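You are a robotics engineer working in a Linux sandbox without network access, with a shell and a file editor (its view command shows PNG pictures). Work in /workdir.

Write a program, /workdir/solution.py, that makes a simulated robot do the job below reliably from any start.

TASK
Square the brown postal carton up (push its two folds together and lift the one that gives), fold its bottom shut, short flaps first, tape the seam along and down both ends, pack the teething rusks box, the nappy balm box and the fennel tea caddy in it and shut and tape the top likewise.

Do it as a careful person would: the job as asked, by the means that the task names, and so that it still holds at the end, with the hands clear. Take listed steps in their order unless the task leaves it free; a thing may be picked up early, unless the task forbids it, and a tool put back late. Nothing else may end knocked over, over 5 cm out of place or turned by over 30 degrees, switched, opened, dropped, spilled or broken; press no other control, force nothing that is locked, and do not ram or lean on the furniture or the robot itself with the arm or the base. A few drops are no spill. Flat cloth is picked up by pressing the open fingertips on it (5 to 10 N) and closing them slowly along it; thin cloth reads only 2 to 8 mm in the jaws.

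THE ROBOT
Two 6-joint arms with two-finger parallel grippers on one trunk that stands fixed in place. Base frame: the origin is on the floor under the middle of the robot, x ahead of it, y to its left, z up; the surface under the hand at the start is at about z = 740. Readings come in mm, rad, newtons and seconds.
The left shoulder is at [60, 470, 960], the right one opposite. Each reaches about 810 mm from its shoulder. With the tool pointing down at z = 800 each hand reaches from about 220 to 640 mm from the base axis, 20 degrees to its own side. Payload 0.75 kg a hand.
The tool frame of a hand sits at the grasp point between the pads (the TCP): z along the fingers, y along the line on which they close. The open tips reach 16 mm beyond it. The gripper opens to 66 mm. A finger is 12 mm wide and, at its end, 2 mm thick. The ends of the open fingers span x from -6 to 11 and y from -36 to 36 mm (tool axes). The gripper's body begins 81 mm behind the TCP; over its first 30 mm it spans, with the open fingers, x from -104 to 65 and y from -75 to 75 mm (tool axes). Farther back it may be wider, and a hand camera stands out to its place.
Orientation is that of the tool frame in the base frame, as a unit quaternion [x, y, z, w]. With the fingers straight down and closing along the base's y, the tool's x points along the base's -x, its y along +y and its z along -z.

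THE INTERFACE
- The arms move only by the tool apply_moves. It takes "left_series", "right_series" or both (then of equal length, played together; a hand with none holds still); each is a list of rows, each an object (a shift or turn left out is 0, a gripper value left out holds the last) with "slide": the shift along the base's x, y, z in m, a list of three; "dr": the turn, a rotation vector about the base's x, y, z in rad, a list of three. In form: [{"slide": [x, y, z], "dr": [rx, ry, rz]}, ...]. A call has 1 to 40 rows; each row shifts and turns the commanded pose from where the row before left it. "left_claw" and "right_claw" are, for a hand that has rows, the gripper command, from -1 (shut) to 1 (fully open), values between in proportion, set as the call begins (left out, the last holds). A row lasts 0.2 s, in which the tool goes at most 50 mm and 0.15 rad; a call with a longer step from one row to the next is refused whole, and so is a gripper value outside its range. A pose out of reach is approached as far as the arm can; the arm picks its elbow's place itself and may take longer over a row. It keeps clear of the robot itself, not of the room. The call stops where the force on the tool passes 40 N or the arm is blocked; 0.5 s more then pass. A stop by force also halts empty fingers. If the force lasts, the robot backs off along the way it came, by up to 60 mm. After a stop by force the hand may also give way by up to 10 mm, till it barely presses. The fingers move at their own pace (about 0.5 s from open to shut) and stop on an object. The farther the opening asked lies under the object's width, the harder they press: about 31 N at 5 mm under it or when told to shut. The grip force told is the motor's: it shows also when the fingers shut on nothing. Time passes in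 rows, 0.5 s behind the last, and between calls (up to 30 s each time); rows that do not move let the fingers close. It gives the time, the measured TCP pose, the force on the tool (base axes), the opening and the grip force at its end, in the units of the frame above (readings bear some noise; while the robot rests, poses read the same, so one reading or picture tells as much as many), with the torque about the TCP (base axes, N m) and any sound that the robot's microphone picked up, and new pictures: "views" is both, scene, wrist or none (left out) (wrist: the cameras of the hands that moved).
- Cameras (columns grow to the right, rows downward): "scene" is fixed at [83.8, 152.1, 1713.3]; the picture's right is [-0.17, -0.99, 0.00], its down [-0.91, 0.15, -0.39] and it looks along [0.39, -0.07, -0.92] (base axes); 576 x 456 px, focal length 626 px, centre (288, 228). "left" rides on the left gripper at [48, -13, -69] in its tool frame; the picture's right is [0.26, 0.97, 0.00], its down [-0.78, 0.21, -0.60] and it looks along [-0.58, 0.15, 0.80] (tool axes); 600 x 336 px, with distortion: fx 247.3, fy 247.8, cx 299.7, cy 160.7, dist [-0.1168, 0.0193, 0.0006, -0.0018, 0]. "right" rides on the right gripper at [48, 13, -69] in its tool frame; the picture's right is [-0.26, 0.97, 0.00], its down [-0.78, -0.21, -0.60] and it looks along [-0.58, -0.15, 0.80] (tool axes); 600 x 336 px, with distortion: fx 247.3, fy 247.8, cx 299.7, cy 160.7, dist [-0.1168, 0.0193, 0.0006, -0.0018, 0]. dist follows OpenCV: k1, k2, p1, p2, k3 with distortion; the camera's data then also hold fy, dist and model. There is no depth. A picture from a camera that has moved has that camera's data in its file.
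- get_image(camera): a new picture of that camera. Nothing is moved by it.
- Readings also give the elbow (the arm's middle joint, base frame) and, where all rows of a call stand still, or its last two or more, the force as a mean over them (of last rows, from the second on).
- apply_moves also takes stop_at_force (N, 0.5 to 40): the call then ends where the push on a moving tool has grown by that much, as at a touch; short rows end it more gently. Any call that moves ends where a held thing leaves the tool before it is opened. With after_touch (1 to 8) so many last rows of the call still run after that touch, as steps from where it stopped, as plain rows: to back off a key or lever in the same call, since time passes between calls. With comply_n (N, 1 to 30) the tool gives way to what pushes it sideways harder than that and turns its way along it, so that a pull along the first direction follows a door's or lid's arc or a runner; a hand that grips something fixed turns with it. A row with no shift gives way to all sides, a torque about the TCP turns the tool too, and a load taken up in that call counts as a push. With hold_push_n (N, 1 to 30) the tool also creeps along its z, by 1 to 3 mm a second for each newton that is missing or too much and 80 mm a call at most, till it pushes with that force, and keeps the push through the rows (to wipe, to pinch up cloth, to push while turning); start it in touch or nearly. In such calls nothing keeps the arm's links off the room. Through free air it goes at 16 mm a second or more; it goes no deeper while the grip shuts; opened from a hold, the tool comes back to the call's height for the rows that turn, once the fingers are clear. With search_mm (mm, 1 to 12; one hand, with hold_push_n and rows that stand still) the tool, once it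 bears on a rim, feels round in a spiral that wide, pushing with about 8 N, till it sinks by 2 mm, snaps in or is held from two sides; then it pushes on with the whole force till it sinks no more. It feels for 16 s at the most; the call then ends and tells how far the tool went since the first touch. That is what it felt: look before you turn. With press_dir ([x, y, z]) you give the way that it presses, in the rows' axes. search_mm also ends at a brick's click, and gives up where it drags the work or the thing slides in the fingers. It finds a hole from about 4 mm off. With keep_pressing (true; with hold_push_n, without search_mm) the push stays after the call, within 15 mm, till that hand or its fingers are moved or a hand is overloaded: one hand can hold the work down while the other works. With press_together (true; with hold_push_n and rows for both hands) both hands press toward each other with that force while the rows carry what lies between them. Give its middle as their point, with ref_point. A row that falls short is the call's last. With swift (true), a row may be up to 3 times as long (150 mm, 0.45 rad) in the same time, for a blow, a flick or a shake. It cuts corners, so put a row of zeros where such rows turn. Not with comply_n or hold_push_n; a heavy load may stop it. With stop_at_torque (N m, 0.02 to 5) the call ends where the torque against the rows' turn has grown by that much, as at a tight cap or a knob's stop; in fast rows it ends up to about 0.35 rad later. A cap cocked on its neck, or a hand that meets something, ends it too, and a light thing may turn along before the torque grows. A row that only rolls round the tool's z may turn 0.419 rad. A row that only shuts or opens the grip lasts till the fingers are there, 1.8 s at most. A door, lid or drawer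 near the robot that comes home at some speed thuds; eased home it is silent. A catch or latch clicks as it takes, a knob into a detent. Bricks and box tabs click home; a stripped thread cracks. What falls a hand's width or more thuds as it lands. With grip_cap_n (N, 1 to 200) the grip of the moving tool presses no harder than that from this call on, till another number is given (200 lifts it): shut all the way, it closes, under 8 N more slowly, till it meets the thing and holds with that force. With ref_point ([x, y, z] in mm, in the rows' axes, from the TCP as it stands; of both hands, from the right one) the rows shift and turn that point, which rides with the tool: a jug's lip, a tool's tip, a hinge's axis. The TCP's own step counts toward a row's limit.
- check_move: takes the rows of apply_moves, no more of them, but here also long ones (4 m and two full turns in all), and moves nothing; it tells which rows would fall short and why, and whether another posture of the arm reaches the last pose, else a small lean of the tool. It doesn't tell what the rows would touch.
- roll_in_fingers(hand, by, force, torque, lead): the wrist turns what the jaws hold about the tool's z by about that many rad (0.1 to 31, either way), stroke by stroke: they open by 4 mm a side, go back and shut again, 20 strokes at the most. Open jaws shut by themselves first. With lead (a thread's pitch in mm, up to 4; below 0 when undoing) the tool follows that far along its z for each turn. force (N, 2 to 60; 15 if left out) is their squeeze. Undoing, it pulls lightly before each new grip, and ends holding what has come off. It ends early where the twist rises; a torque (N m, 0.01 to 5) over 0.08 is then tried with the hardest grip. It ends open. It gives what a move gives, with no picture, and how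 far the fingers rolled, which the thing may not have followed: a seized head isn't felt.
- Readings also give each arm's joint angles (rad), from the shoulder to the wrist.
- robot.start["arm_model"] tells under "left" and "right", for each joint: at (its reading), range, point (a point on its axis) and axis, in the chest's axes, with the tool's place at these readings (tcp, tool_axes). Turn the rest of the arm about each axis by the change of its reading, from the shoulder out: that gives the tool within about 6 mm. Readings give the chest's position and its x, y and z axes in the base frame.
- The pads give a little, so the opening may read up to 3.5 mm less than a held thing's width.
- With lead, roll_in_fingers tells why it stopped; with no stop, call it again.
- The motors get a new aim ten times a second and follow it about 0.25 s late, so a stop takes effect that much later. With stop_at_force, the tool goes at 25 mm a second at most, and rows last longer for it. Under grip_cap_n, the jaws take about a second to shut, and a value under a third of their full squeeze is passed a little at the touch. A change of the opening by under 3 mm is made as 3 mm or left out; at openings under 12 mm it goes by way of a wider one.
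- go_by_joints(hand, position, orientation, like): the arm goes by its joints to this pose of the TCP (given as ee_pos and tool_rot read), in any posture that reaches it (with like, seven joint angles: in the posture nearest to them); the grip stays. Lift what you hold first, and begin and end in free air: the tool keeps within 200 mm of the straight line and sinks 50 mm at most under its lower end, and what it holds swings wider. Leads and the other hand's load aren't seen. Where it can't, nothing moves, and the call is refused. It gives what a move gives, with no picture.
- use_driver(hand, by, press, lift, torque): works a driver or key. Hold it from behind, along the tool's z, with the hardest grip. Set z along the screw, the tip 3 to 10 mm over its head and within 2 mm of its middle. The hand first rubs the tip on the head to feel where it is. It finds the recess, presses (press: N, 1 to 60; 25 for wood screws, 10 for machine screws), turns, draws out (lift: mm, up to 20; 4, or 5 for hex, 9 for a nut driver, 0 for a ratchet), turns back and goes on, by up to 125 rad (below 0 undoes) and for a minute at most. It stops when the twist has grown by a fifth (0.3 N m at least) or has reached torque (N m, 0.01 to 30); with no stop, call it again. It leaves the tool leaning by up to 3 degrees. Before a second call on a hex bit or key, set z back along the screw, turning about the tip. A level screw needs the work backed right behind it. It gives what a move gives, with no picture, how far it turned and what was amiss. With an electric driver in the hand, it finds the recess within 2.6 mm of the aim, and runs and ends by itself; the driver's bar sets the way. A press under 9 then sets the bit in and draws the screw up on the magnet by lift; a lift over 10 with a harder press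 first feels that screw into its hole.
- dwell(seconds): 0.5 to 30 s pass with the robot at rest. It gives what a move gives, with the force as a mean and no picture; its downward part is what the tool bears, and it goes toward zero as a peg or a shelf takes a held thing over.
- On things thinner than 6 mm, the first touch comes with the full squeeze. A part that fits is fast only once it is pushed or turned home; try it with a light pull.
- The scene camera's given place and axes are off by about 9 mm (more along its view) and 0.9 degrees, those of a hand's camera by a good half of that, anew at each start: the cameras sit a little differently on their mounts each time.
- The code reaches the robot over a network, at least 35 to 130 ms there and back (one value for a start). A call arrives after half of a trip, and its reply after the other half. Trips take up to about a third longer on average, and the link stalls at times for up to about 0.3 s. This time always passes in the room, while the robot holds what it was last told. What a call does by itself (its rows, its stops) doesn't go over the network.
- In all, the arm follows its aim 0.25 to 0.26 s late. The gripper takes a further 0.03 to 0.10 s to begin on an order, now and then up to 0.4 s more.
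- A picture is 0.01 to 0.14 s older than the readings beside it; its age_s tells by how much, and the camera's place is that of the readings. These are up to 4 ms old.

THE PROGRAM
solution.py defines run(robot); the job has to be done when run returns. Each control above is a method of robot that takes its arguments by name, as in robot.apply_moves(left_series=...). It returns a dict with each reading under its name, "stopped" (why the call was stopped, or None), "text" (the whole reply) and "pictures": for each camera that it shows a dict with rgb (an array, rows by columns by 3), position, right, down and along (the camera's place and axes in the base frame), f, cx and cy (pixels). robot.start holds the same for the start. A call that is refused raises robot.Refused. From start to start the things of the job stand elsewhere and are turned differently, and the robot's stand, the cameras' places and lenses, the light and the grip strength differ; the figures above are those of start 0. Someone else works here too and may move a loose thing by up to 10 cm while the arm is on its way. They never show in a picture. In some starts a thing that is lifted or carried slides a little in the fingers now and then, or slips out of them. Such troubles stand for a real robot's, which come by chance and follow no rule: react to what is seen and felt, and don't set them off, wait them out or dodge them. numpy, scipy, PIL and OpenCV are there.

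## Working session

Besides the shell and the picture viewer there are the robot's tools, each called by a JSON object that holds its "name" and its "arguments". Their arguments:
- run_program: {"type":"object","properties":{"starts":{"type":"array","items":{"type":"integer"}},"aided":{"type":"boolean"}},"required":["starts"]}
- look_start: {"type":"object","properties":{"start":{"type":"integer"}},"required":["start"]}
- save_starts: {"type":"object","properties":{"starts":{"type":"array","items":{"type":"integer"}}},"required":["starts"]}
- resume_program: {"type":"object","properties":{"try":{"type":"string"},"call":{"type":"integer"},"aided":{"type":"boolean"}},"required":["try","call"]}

Start 0 reads:
time_s: 0.0
left_ee_pos: [323.0, 334.0, 1089.3]
left_tool_rot: [0.002, 1.0, 0.003, -0.005]
left_force: [0.0, -0.4, -0.4]
left_ft_torque: [0.0, 0.02, -0.01]
left_grip_width: 66.0
left_grasp_force: 0.0
left_joint angles: [0.476, -0.199, 0.0, 1.691, 0.0, 1.66, 0.473]
left_elbow: [59.2, 470.0, 1265.9]
right_ee_pos: [349.0, -46.2, 978.8]
right_tool_rot: [-0.001, 1.0, -0.007, -0.004]
right_force: [0.9, -0.3, 1.1]
right_ft_torque: [-0.02, 0.05, 0.02]
right_grip_width: 66.0
right_grasp_force: 0.0
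right_joint angles: [0.972, 0.59, 0.0, 0.974, 0.0, 1.595, 0.97]
right_elbow: [182.0, -290.8, 1176.1]
chest position: [0.2, 0.2, 959.9]
chest axes: [[1.0, -0.0002, 0.0], [0.0002, 1.0, 0.0], [0.0, 0.0, 1.0]]
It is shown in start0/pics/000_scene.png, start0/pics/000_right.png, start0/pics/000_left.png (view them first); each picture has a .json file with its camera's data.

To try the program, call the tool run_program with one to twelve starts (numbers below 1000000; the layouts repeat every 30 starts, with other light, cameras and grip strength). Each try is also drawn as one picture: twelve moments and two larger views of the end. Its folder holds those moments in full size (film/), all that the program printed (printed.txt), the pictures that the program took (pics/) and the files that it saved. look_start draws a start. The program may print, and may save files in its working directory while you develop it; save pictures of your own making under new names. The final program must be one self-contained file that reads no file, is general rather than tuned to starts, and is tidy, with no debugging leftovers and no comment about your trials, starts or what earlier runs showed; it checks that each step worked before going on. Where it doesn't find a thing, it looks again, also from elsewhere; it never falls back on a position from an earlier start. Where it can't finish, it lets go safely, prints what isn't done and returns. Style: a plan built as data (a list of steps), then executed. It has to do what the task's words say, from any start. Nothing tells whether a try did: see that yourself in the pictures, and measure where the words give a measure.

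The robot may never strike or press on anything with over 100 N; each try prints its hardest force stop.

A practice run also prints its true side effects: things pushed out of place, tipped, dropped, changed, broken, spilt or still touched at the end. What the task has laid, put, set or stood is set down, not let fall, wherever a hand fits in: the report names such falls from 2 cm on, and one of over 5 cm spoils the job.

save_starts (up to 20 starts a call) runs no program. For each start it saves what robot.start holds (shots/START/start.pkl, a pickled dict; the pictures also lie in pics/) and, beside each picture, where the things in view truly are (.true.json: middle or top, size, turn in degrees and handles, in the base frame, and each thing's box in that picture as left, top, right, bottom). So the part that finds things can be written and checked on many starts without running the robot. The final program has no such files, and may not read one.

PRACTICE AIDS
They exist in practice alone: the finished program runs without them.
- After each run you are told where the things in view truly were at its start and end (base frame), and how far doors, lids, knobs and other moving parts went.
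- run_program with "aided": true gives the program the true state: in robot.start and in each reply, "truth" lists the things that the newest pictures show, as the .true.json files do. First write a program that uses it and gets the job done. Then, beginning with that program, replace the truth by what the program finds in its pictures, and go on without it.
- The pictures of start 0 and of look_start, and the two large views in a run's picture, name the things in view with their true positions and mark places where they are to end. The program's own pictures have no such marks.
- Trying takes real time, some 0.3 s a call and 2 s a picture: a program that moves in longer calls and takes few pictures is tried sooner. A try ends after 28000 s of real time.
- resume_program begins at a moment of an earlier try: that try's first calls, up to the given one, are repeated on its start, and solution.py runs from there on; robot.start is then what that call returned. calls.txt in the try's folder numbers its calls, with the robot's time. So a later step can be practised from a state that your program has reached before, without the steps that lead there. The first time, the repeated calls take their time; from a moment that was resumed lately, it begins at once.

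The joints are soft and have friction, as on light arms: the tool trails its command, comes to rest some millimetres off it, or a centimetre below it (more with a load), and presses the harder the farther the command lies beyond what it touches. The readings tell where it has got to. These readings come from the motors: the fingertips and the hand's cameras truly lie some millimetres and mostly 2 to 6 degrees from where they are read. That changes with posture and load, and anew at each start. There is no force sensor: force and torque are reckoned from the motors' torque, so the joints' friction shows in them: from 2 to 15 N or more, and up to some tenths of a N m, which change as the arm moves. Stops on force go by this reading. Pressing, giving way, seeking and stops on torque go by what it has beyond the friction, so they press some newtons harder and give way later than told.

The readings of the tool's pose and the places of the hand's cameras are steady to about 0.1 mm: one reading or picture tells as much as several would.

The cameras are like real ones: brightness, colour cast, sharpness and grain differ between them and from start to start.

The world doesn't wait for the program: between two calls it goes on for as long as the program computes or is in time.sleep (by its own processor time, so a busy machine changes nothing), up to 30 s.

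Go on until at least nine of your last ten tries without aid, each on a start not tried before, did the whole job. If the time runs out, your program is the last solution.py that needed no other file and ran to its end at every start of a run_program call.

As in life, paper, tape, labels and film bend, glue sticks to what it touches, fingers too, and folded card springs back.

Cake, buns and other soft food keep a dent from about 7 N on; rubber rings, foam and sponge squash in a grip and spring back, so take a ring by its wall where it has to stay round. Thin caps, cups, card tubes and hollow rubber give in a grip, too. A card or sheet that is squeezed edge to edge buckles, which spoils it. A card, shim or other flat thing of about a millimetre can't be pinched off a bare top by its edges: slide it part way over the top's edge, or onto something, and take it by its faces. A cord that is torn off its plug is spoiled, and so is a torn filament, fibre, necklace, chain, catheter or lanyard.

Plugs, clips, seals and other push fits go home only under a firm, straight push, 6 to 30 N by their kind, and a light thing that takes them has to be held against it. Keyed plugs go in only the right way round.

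```bash
cd /workdir; ls -laR . | head -50; cat start0/pics/*.json; nproc; free -g; python3 -c "import cv2, scipy, numpy; print(cv2.__version__, scipy.__version__, numpy.__version__)"; pip list 2>/dev/null
```

```text
.:
total 16
drwxr-xr-x  4 agent agent 4096 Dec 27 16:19 .
drwxr-xr-x 22 root  root  4096 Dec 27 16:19 ..
drwxr-xr-x  2 agent agent 4096 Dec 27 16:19 pics
drwxr-xr-x  3 agent agent 4096 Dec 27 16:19 start0

./pics:
total 8
drwxr-xr-x 2 agent agent 4096 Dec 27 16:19 .
drwxr-xr-x 4 agent agent 4096 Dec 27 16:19 ..

./start0:
total 12
drwxr-xr-x 3 agent agent 4096 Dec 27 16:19 .
drwxr-xr-x 4 agent agent 4096 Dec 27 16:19 ..
drwxr-xr-x 2 agent agent 4096 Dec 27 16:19 pics

./start0/pics:
total 976
drwxr-xr-x 2 agent agent   4096 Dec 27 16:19 .
drwxr-xr-x 3 agent agent   4096 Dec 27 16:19 ..
-rw-r--r-- 1 agent agent    275 Jan  1  1970 000_left.json
-rw-r--r-- 1 agent agent 287631 Jan  1  1970 000_left.png
-rw-r--r-- 1 agent agent    276 Jan  1  1970 000_right.json
-rw-r--r-- 1 agent agent 300335 Jan  1  1970 000_right.png
-rw-r--r-- 1 agent agent    196 Jan  1  1970 000_scene.json
-rw-r--r-- 1 agent agent 383385 Jan  1  1970 000_scene.png
{"position": [276.6, 321.1, 1158.6], "right": [-0.2531, 0.9674, 0.0084], "down": [0.7816, 0.1994, 0.5911], "along": [0.5701, 0.1561, -0.8066], "f": 247.3, "cx": 299.7, "cy": 160.7, "fy": 247.8, "dist": [-0.1168, 0.0193, 0.0006, -0.0018, 0], "model": "radial", "age_s": 0.139}{"position": [301.7, -32.7, 1048.1], "right": [0.2542, 0.967, -0.0147], "down": [0.7804, -0.1961, 0.5937], "along": [0.5712, -0.1624, -0.8046], "f": 247.3, "cx": 299.7, "cy": 160.7, "fy": 247.8, "dist": [-0.1168, 0.0193, 0.0006, -0.0018, 0], "model": "radial", "age_s": 0.122}{"position": [83.8, 152.1, 1713.3], "right": [-0.1655, -0.9862, 0.0], "down": [-0.9065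, 0.1521, -0.3937], "along": [0.3883, -0.0652, -0.9192], "f": 626.4, "cx": 288.0, "cy": 228.0, "age_s": 0.108}2
               total        used        free      shared  buff/cache   available
Mem:               3           0           3           0           0           3
Swap:              0           0           0
4.12.0 1.16.1 2.3.5
```

View /workdir/start0/pics/000_scene.png

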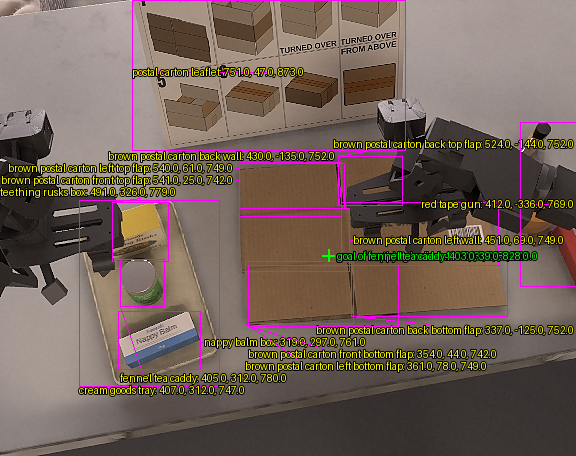

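View /workdir/start0/pics/000_right.png

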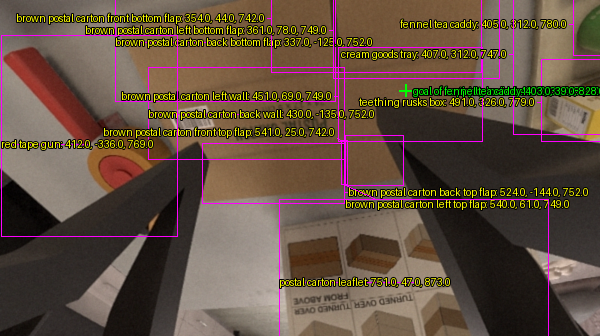

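View /workdir/start0/pics/000_left.png

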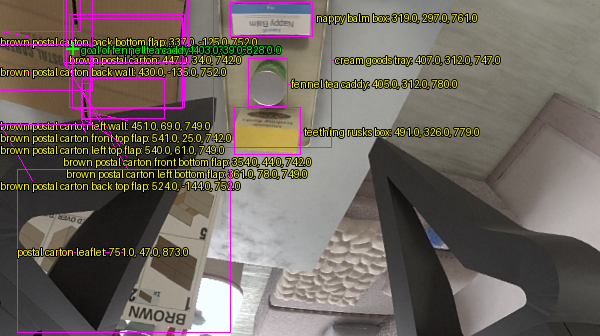

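{"name": "save_starts", "arguments": {"starts": [0,1,2,3,4,5,6,7,8,9,10,11,12,13,14,15,16,17,18,19]}}

```text
shots/0: start.pkl, pics/000_scene.true.json, pics/000_right.true.json, pics/000_left.true.json
shots/1: start.pkl, pics/000_scene.true.json, pics/000_right.true.json, pics/000_left.true.json
shots/2: start.pkl, pics/000_scene.true.json, pics/000_right.true.json, pics/000_left.true.json
shots/3: start.pkl, pics/000_scene.true.json, pics/000_right.true.json, pics/000_left.true.json
shots/4: start.pkl, pics/000_scene.true.json, pics/000_right.true.json, pics/000_left.true.json
shots/5: start.pkl, pics/000_scene.true.json, pics/000_right.true.json, pics/000_left.true.json
shots/6: start.pkl, pics/000_scene.true.json, pics/000_right.true.json, pics/000_left.true.json
shots/7: start.pkl, pics/000_scene.true.json, pics/000_right.true.json, pics/000_left.true.json
shots/8: start.pkl, pics/000_scene.true.json, pics/000_right.true.json, pics/000_left.true.json
shots/9: start.pkl, pics/000_scene.true.json, pics/000_right.true.json, pics/000_left.true.json
shots/10: start.pkl, pics/000_scene.true.json, pics/000_right.true.json, pics/000_left.true.json
shots/11: start.pkl, pics/000_scene.true.json, pics/000_right.true.json, pics/000_left.true.json
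shots/12: start.pkl, pics/000_scene.true.json, pics/000_right.true.json, pics/000_left.true.json
shots/13: start.pkl, pics/000_scene.true.json, pics/000_right.true.json, pics/000_left.true.json
shots/14: start.pkl, pics/000_scene.true.json, pics/000_right.true.json, pics/000_left.true.json
shots/15: start.pkl, pics/000_scene.true.json, pics/000_right.true.json, pics/000_left.true.json
shots/16: start.pkl, pics/000_scene.true.json, pics/000_right.true.json, pics/000_left.true.json
shots/17: start.pkl, pics/000_scene.true.json, pics/000_right.true.json, pics/000_left.true.json
shots/18: start.pkl, pics/000_scene.true.json, pics/000_right.true.json, pics/000_left.true.json
shots/19: start.pkl, pics/000_scene.true.json, pics/000_right.true.json, pics/000_left.true.json
```

{"name": "look_start", "arguments": {"start": 1}}

```text
time_s: 0.0
left_ee_pos: [330.8, 255.3, 1064.5]
left_tool_rot: [0.001, 1.0, 0.004, -0.005]
left_force: [-0.8, 0.6, -0.4]
left_ft_torque: [-0.01, -0.04, 0.01]
left_grip_width: 66.0
left_grasp_force: 0.0
left_joint angles: [0.67, -0.037, 0.0, 1.6, 0.0, 1.593, 0.667]
left_elbow: [98.2, 440.0, 1262.0]
right_ee_pos: [285.5, -36.8, 1027.3]
right_tool_rot: [-0.002, 1.0, -0.007, -0.003]
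right_force: [0.0, 0.8, 0.0]
right_ft_torque: [0.0, 0.0, -0.03]
right_grip_width: 66.0
right_grasp_force: 0.0
right_joint angles: [1.091, 0.487, 0.0, 0.984, 0.002, 1.686, 1.086]
right_elbow: [149.0, -299.1, 1196.9]
chest position: [-0.2, -0.0, 960.0]
chest axes: [[1.0, -0.0002, 0.0], [0.0002, 1.0, 0.0], [0.0, 0.0, 1.0]]
pictures: runs/002_start1/pics/000_scene.png, runs/002_start1/pics/000_right.png, runs/002_start1/pics/000_left.png
```

```bash
cd /workdir; ls shots/0 shots/0/pics; cat shots/0/pics/000_scene.true.json; echo; python3 -c "
import pickle
s=pickle.load(open('shots/0/start.pkl','rb'))
for k,v in s.items():
    if k=='pictures':
        for c,p in v.items(): print(c,{a:(b if a!='rgb' else b.shape) for a,b in p.items()})
    else: print(k,':',v)
"
```

```text
shots/0:
pics
start.pkl

shots/0/pics:
000_left.json
000_left.png
000_left.true.json
000_right.json
000_right.png
000_right.true.json
000_scene.json
000_scene.png
000_scene.true.json
{"time_s": 0.0, "things": [{"name": "brown postal carton", "centre": [447.0, 34.0, 742.0], "size": [240.0, 101.0, 4.0], "yaw": -96.0, "tilt": 0, "foot_top_z": [740.0, 743.0]}, {"name": "teething rusks box", "centre": [491.0, 326.0, 779.0], "size": [105.0, 46.0, 70.0], "yaw": -80.0, "tilt": 0, "foot_top_z": [744.0, 814.0], "box": [112, 202, 168, 261]}, {"name": "brown postal carton inside", "top": [403.0, 39.0, 828.0], "size": [228.0, 158.0], "yaw": -96.0}, {"name": "nappy balm box", "centre": [319.0, 297.0, 761.0], "size": [110.0, 40.0, 34.0], "yaw": -76.0, "tilt": 0, "foot_top_z": [744.0, 778.0], "box": [118, 311, 200, 369]}, {"name": "fennel tea caddy", "centre": [405.0, 312.0, 780.0], "size": [53.0, 53.0, 72.0], "yaw": -80.0, "tilt": 0, "foot_top_z": [744.0, 816.0], "box": [120, 259, 164, 306]}, {"name": "brown postal carton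 back bottom flap", "centre": [337.0, -125.0, 752.0], "handles": [[299.0, -161.0, 752.0]], "moves": "turns", "axis": [-0.1, -1.0, 0.0], "pivot": [380.0, -130.0, 752.0], "now": 0.0, "shut_open": [90.0, 0.0], "box": [351, 254, 507, 316]}, {"name": "brown postal carton front bottom flap", "centre": [354.0, 44.0, 742.0], "handles": [[323.0, 86.0, 742.0]], "moves": "turns", "axis": [0.1, 1.0, 0.0], "pivot": [397.0, 39.0, 742.0], "now": 0.0, "shut_open": [90.0, 0.0], "box": [248, 265, 398, 326]}, {"name": "brown postal carton back wall", "centre": [430.0, -135.0, 752.0], "moves": "turns", "axis": [-1.0, 0.1, 0.0], "pivot": [419.0, -254.0, 750.0], "now": 178.0, "shut_open": [90.0, 0.0], "box": [341, 202, 498, 265]}, {"name": "brown postal carton left bottom flap", "centre": [361.0, 78.0, 749.0], "handles": [[324.0, 54.0, 750.0]], "moves": "turns", "axis": [-0.1, -0.99, 0.03], "pivot": [404.0, 74.0, 749.0], "now": 0.0, "shut_open": [90.0, 0.0], "box": [245, 261, 353, 323]}, {"name": "brown postal carton left wall", "centre": [451.0, 69.0, 749.0], "moves": "turns", "axis": [-1.0, 0.1, 0.0], "pivot": [442.0, -15.0, 750.0], "now": 2.0, "shut_open": [90.0, 0.0], "box": [239, 208, 349, 271]}, {"name": "brown postal carton back top flap", "centre": [524.0, -144.0, 752.0], "handles": [[558.0, -147.0, 752.0]], "moves": "turns", "axis": [0.1, 1.0, 0.0], "pivot": [481.0, -140.0, 752.0], "now": 0.0, "shut_open": [90.0, 0.0], "box": [338, 156, 402, 205]}, {"name": "brown postal carton front top flap", "centre": [541.0, 25.0, 742.0], "handles": [[575.0, 22.0, 742.0]], "moves": "turns", "axis": [-0.1, -1.0, 0.0], "pivot": [498.0, 29.0, 742.0], "now": 0.0, "shut_open": [90.0, 0.0], "box": [239, 163, 344, 208]}, {"name": "brown postal carton left top flap", "centre": [540.0, 61.0, 749.0], "handles":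 [[575.0, 57.0, 749.0]], "moves": "turns", "axis": [0.1, 0.99, -0.03], "pivot": [497.0, 65.0, 749.0], "now": 0.0, "shut_open": [90.0, 0.0], "box": [239, 162, 341, 216]}, {"name": "cream goods tray", "centre": [407.0, 312.0, 747.0], "size": [160.0, 270.0, 14.0], "yaw": -80.0, "tilt": 0, "foot_top_z": [740.0, 754.0], "box": [79, 200, 219, 386]}, {"name": "red tape gun", "centre": [412.0, -336.0, 769.0], "size": [307.0, 125.0, 58.0], "yaw": 5.0, "tilt": 0, "foot_top_z": [740.0, 798.0], "handles": [[320.0, -361.0, 769.0]], "box": [520, 122, 576, 286]}, {"name": "postal carton leaflet", "centre": [751.0, 47.0, 873.0], "size": [420.0, 193.0, 265.0], "yaw": -89.0, "tilt": 0, "foot_top_z": [740.0, 1005.0], "box": [132, 0, 405, 150]}]}
stopped : None
text : time_s: 0.0
left_ee_pos: [323.0, 334.0, 1089.3]
left_tool_rot: [0.002, 1.0, 0.003, -0.005]
left_force: [0.0, -0.4, -0.4]
left_ft_torque: [0.0, 0.02, -0.01]
left_grip_width: 66.0
left_grasp_force: 0.0
left_joint angles: [0.476, -0.199, 0.0, 1.691, 0.0, 1.66, 0.473]
left_elbow: [59.2, 470.0, 1265.9]
right_ee_pos: [349.0, -46.2, 978.8]
right_tool_rot: [-0.001, 1.0, -0.007, -0.004]
right_force: [0.9, -0.3, 1.1]
right_ft_torque: [-0.02, 0.05, 0.02]
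right_grip_width: 66.0
right_grasp_force: 0.0
right_joint angles: [0.972, 0.59, 0.0, 0.974, 0.0, 1.595, 0.97]
right_elbow: [182.0, -290.8, 1176.1]
chest position: [0.2, 0.2, 959.9]
chest axes: [[1.0, -0.0002, 0.0], [0.0002, 1.0, 0.0], [0.0, 0.0, 1.0]]
time_s : 0.0
left_ee_pos : [323.0, 334.0, 1089.3]
left_tool_rot : [0.002, 1.0, 0.003, -0.005]
left_force : [0.0, -0.4, -0.4]
left_ft_torque : [0.0, 0.02, -0.01]
left_grip_width : 66.0
left_grasp_force : 0.0
left_joint angles : [0.476, -0.199, 0.0, 1.691, 0.0, 1.66, 0.473]
left_elbow : [59.2, 470.0, 1265.9]
right_ee_pos : [349.0, -46.2, 978.8]
right_tool_rot : [-0.001, 1.0, -0.007, -0.004]
right_force : [0.9, -0.3, 1.1]
right_ft_torque : [-0.02, 0.05, 0.02]
right_grip_width : 66.0
right_grasp_force : 0.0
right_joint angles : [0.972, 0.59, 0.0, 0.974, 0.0, 1.595, 0.97]
right_elbow : [182.0, -290.8, 1176.1]
chest position : [0.2, 0.2, 959.9]
chest axes : [[1.0, -0.0002, 0.0], [0.0002, 1.0, 0.0], [0.0, 0.0, 1.0]]
scene {'position': array([  83.8,  152.1, 1713.3]), 'right': array([-0.1655, -0.9862,  0.    ]), 'down': array([-0.9065,  0.1521, -0.3937]), 'along': array([ 0.3883, -0.0652, -0.9192]), 'f': 626.4, 'cx': 288.0, 'cy': 228.0, 'age_s': 0.108, 'rgb': (456, 576, 3)}
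right {'position': array([ 301.7,  -32.7, 1048.1]), 'right': array([ 0.2542,  0.967 , -0.0147]), 'down': array([ 0.7804, -0.1961,  0.5937]), 'along': array([ 0.5712, -0.1624, -0.8046]), 'f': 247.3, 'cx': 299.7, 'cy': 160.7, 'fy': 247.8, 'dist': array([-0.1168,  0.0193,  0.0006, -0.0018,  0.    ]), 'model': 'radial', 'age_s': 0.122, 'rgb': (336, 600, 3)}
left {'position': array([ 276.6,  321.1, 1158.6]), 'right': array([-0.2531,  0.9674,  0.0084]), 'down': array([0.7816, 0.1994, 0.5911]), 'along': array([ 0.5701,  0.1561, -0.8066]), 'f': 247.3, 'cx': 299.7, 'cy': 160.7, 'fy': 247.8, 'dist': array([-0.1168,  0.0193,  0.0006, -0.0018,  0.    ]), 'model': 'radial', 'age_s': 0.139, 'rgb': (336, 600, 3)}
arm_model : {'left': {'at': [0.47682, -0.19827, 0.0, 1.69175, 0.0007, 1.66033, 0.47333], 'range': [[-3.05433, 3.05433], [-1.81514, 1.22173], [0.0, 0.0], [0.03491, 3.10669], [-3.05433, 3.05433], [-1.8326, 2.19911], [-3.05433, 3.05433]], 'point': [[60.0, 470.0, -48.0], [60.0, 470.0, 0.0], [60.0, 470.0, 0.0], [59.4, 470.3, 305.9], [236.5, 378.8, 321.3], [325.1, 333.0, 329.0], [323.9, 333.6, 224.3]], 'axis': [[0.0, 0.0, -1.0], [0.459, 0.8884, 0.0], [0.0, 0.0, 0.0], [0.459, 0.8884, 0.0], [-0.8858, 0.4577, -0.0772], [0.4591, 0.8884, -0.0006], [0.0112, -0.0051, 0.9999]], 'slides': [False, False, False, False, False, False, False], 'tcp': [323.0, 334.0, 129.3], 'tool_axes': [[-0.9999, 0.0028, 0.0105], [0.0028, 1.0, 0.0051], [-0.0104, 0.0051, -0.9999]]}, 'right': {'at': [0.97267, 0.58957, 0.0, 0.97372, -0.00017, 1.59541, 0.96988], 'range': [[-3.05433, 3.05433], [-1.81514, 1.22173], [0.0, 0.0], [0.03491, 3.10669], [-3.05433, 3.05433], [-1.8326, 2.19911], [-3.05433, 3.05433]], 'point': [[60.0, -470.0, -48.0], [60.0, -470.0, 0.0], [60.0, -470.0, 0.0], [181.8, -291.2, 216.2], [294.4, -126.0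, 217.7], [350.7, -43.3, 218.5], [349.7, -44.8, 113.8]], 'axis': [[0.0, 0.0, 1.0], [-0.8264, 0.5631, 0.0], [0.0, 0.0, 0.0], [-0.8264, 0.5631, 0.0], [0.563, 0.8264, 0.0075], [-0.8264, 0.5631, -0.0002], [-0.0094, -0.0142, -0.9999]], 'slides': [False, False, False, False, False, False, False], 'tcp': [348.9, -46.2, 18.8], 'tool_axes': [[-1.0, -0.002, 0.0086], [-0.0021, 0.9999, -0.0142], [-0.0086, -0.0142, -0.9999]]}}
```

```bash
cd /workdir; python3 -c "
import pickle,cv2,numpy as np
ims=[pickle.load(open(f'shots/{i}/start.pkl','rb'))['pictures']['scene']['rgb'] for i in range(20)]
for k in range(0,20,6):
    g=ims[k:k+6]
    while len(g)<6: g.append(np.zeros_like(g[0]))
    cv2.imwrite(f'pics/sheet{k}.png',np.vstack([np.hstack(g[:3]),np.hstack(g[3:])])[:,:,::-1])
cv2.imwrite('pics/s0.png',cv2.resize(ims[0],None,fx=2.5,fy=2.5,interpolation=cv2.INTER_CUBIC)[:,:,::-1])
"
```

```text
(no output)
```

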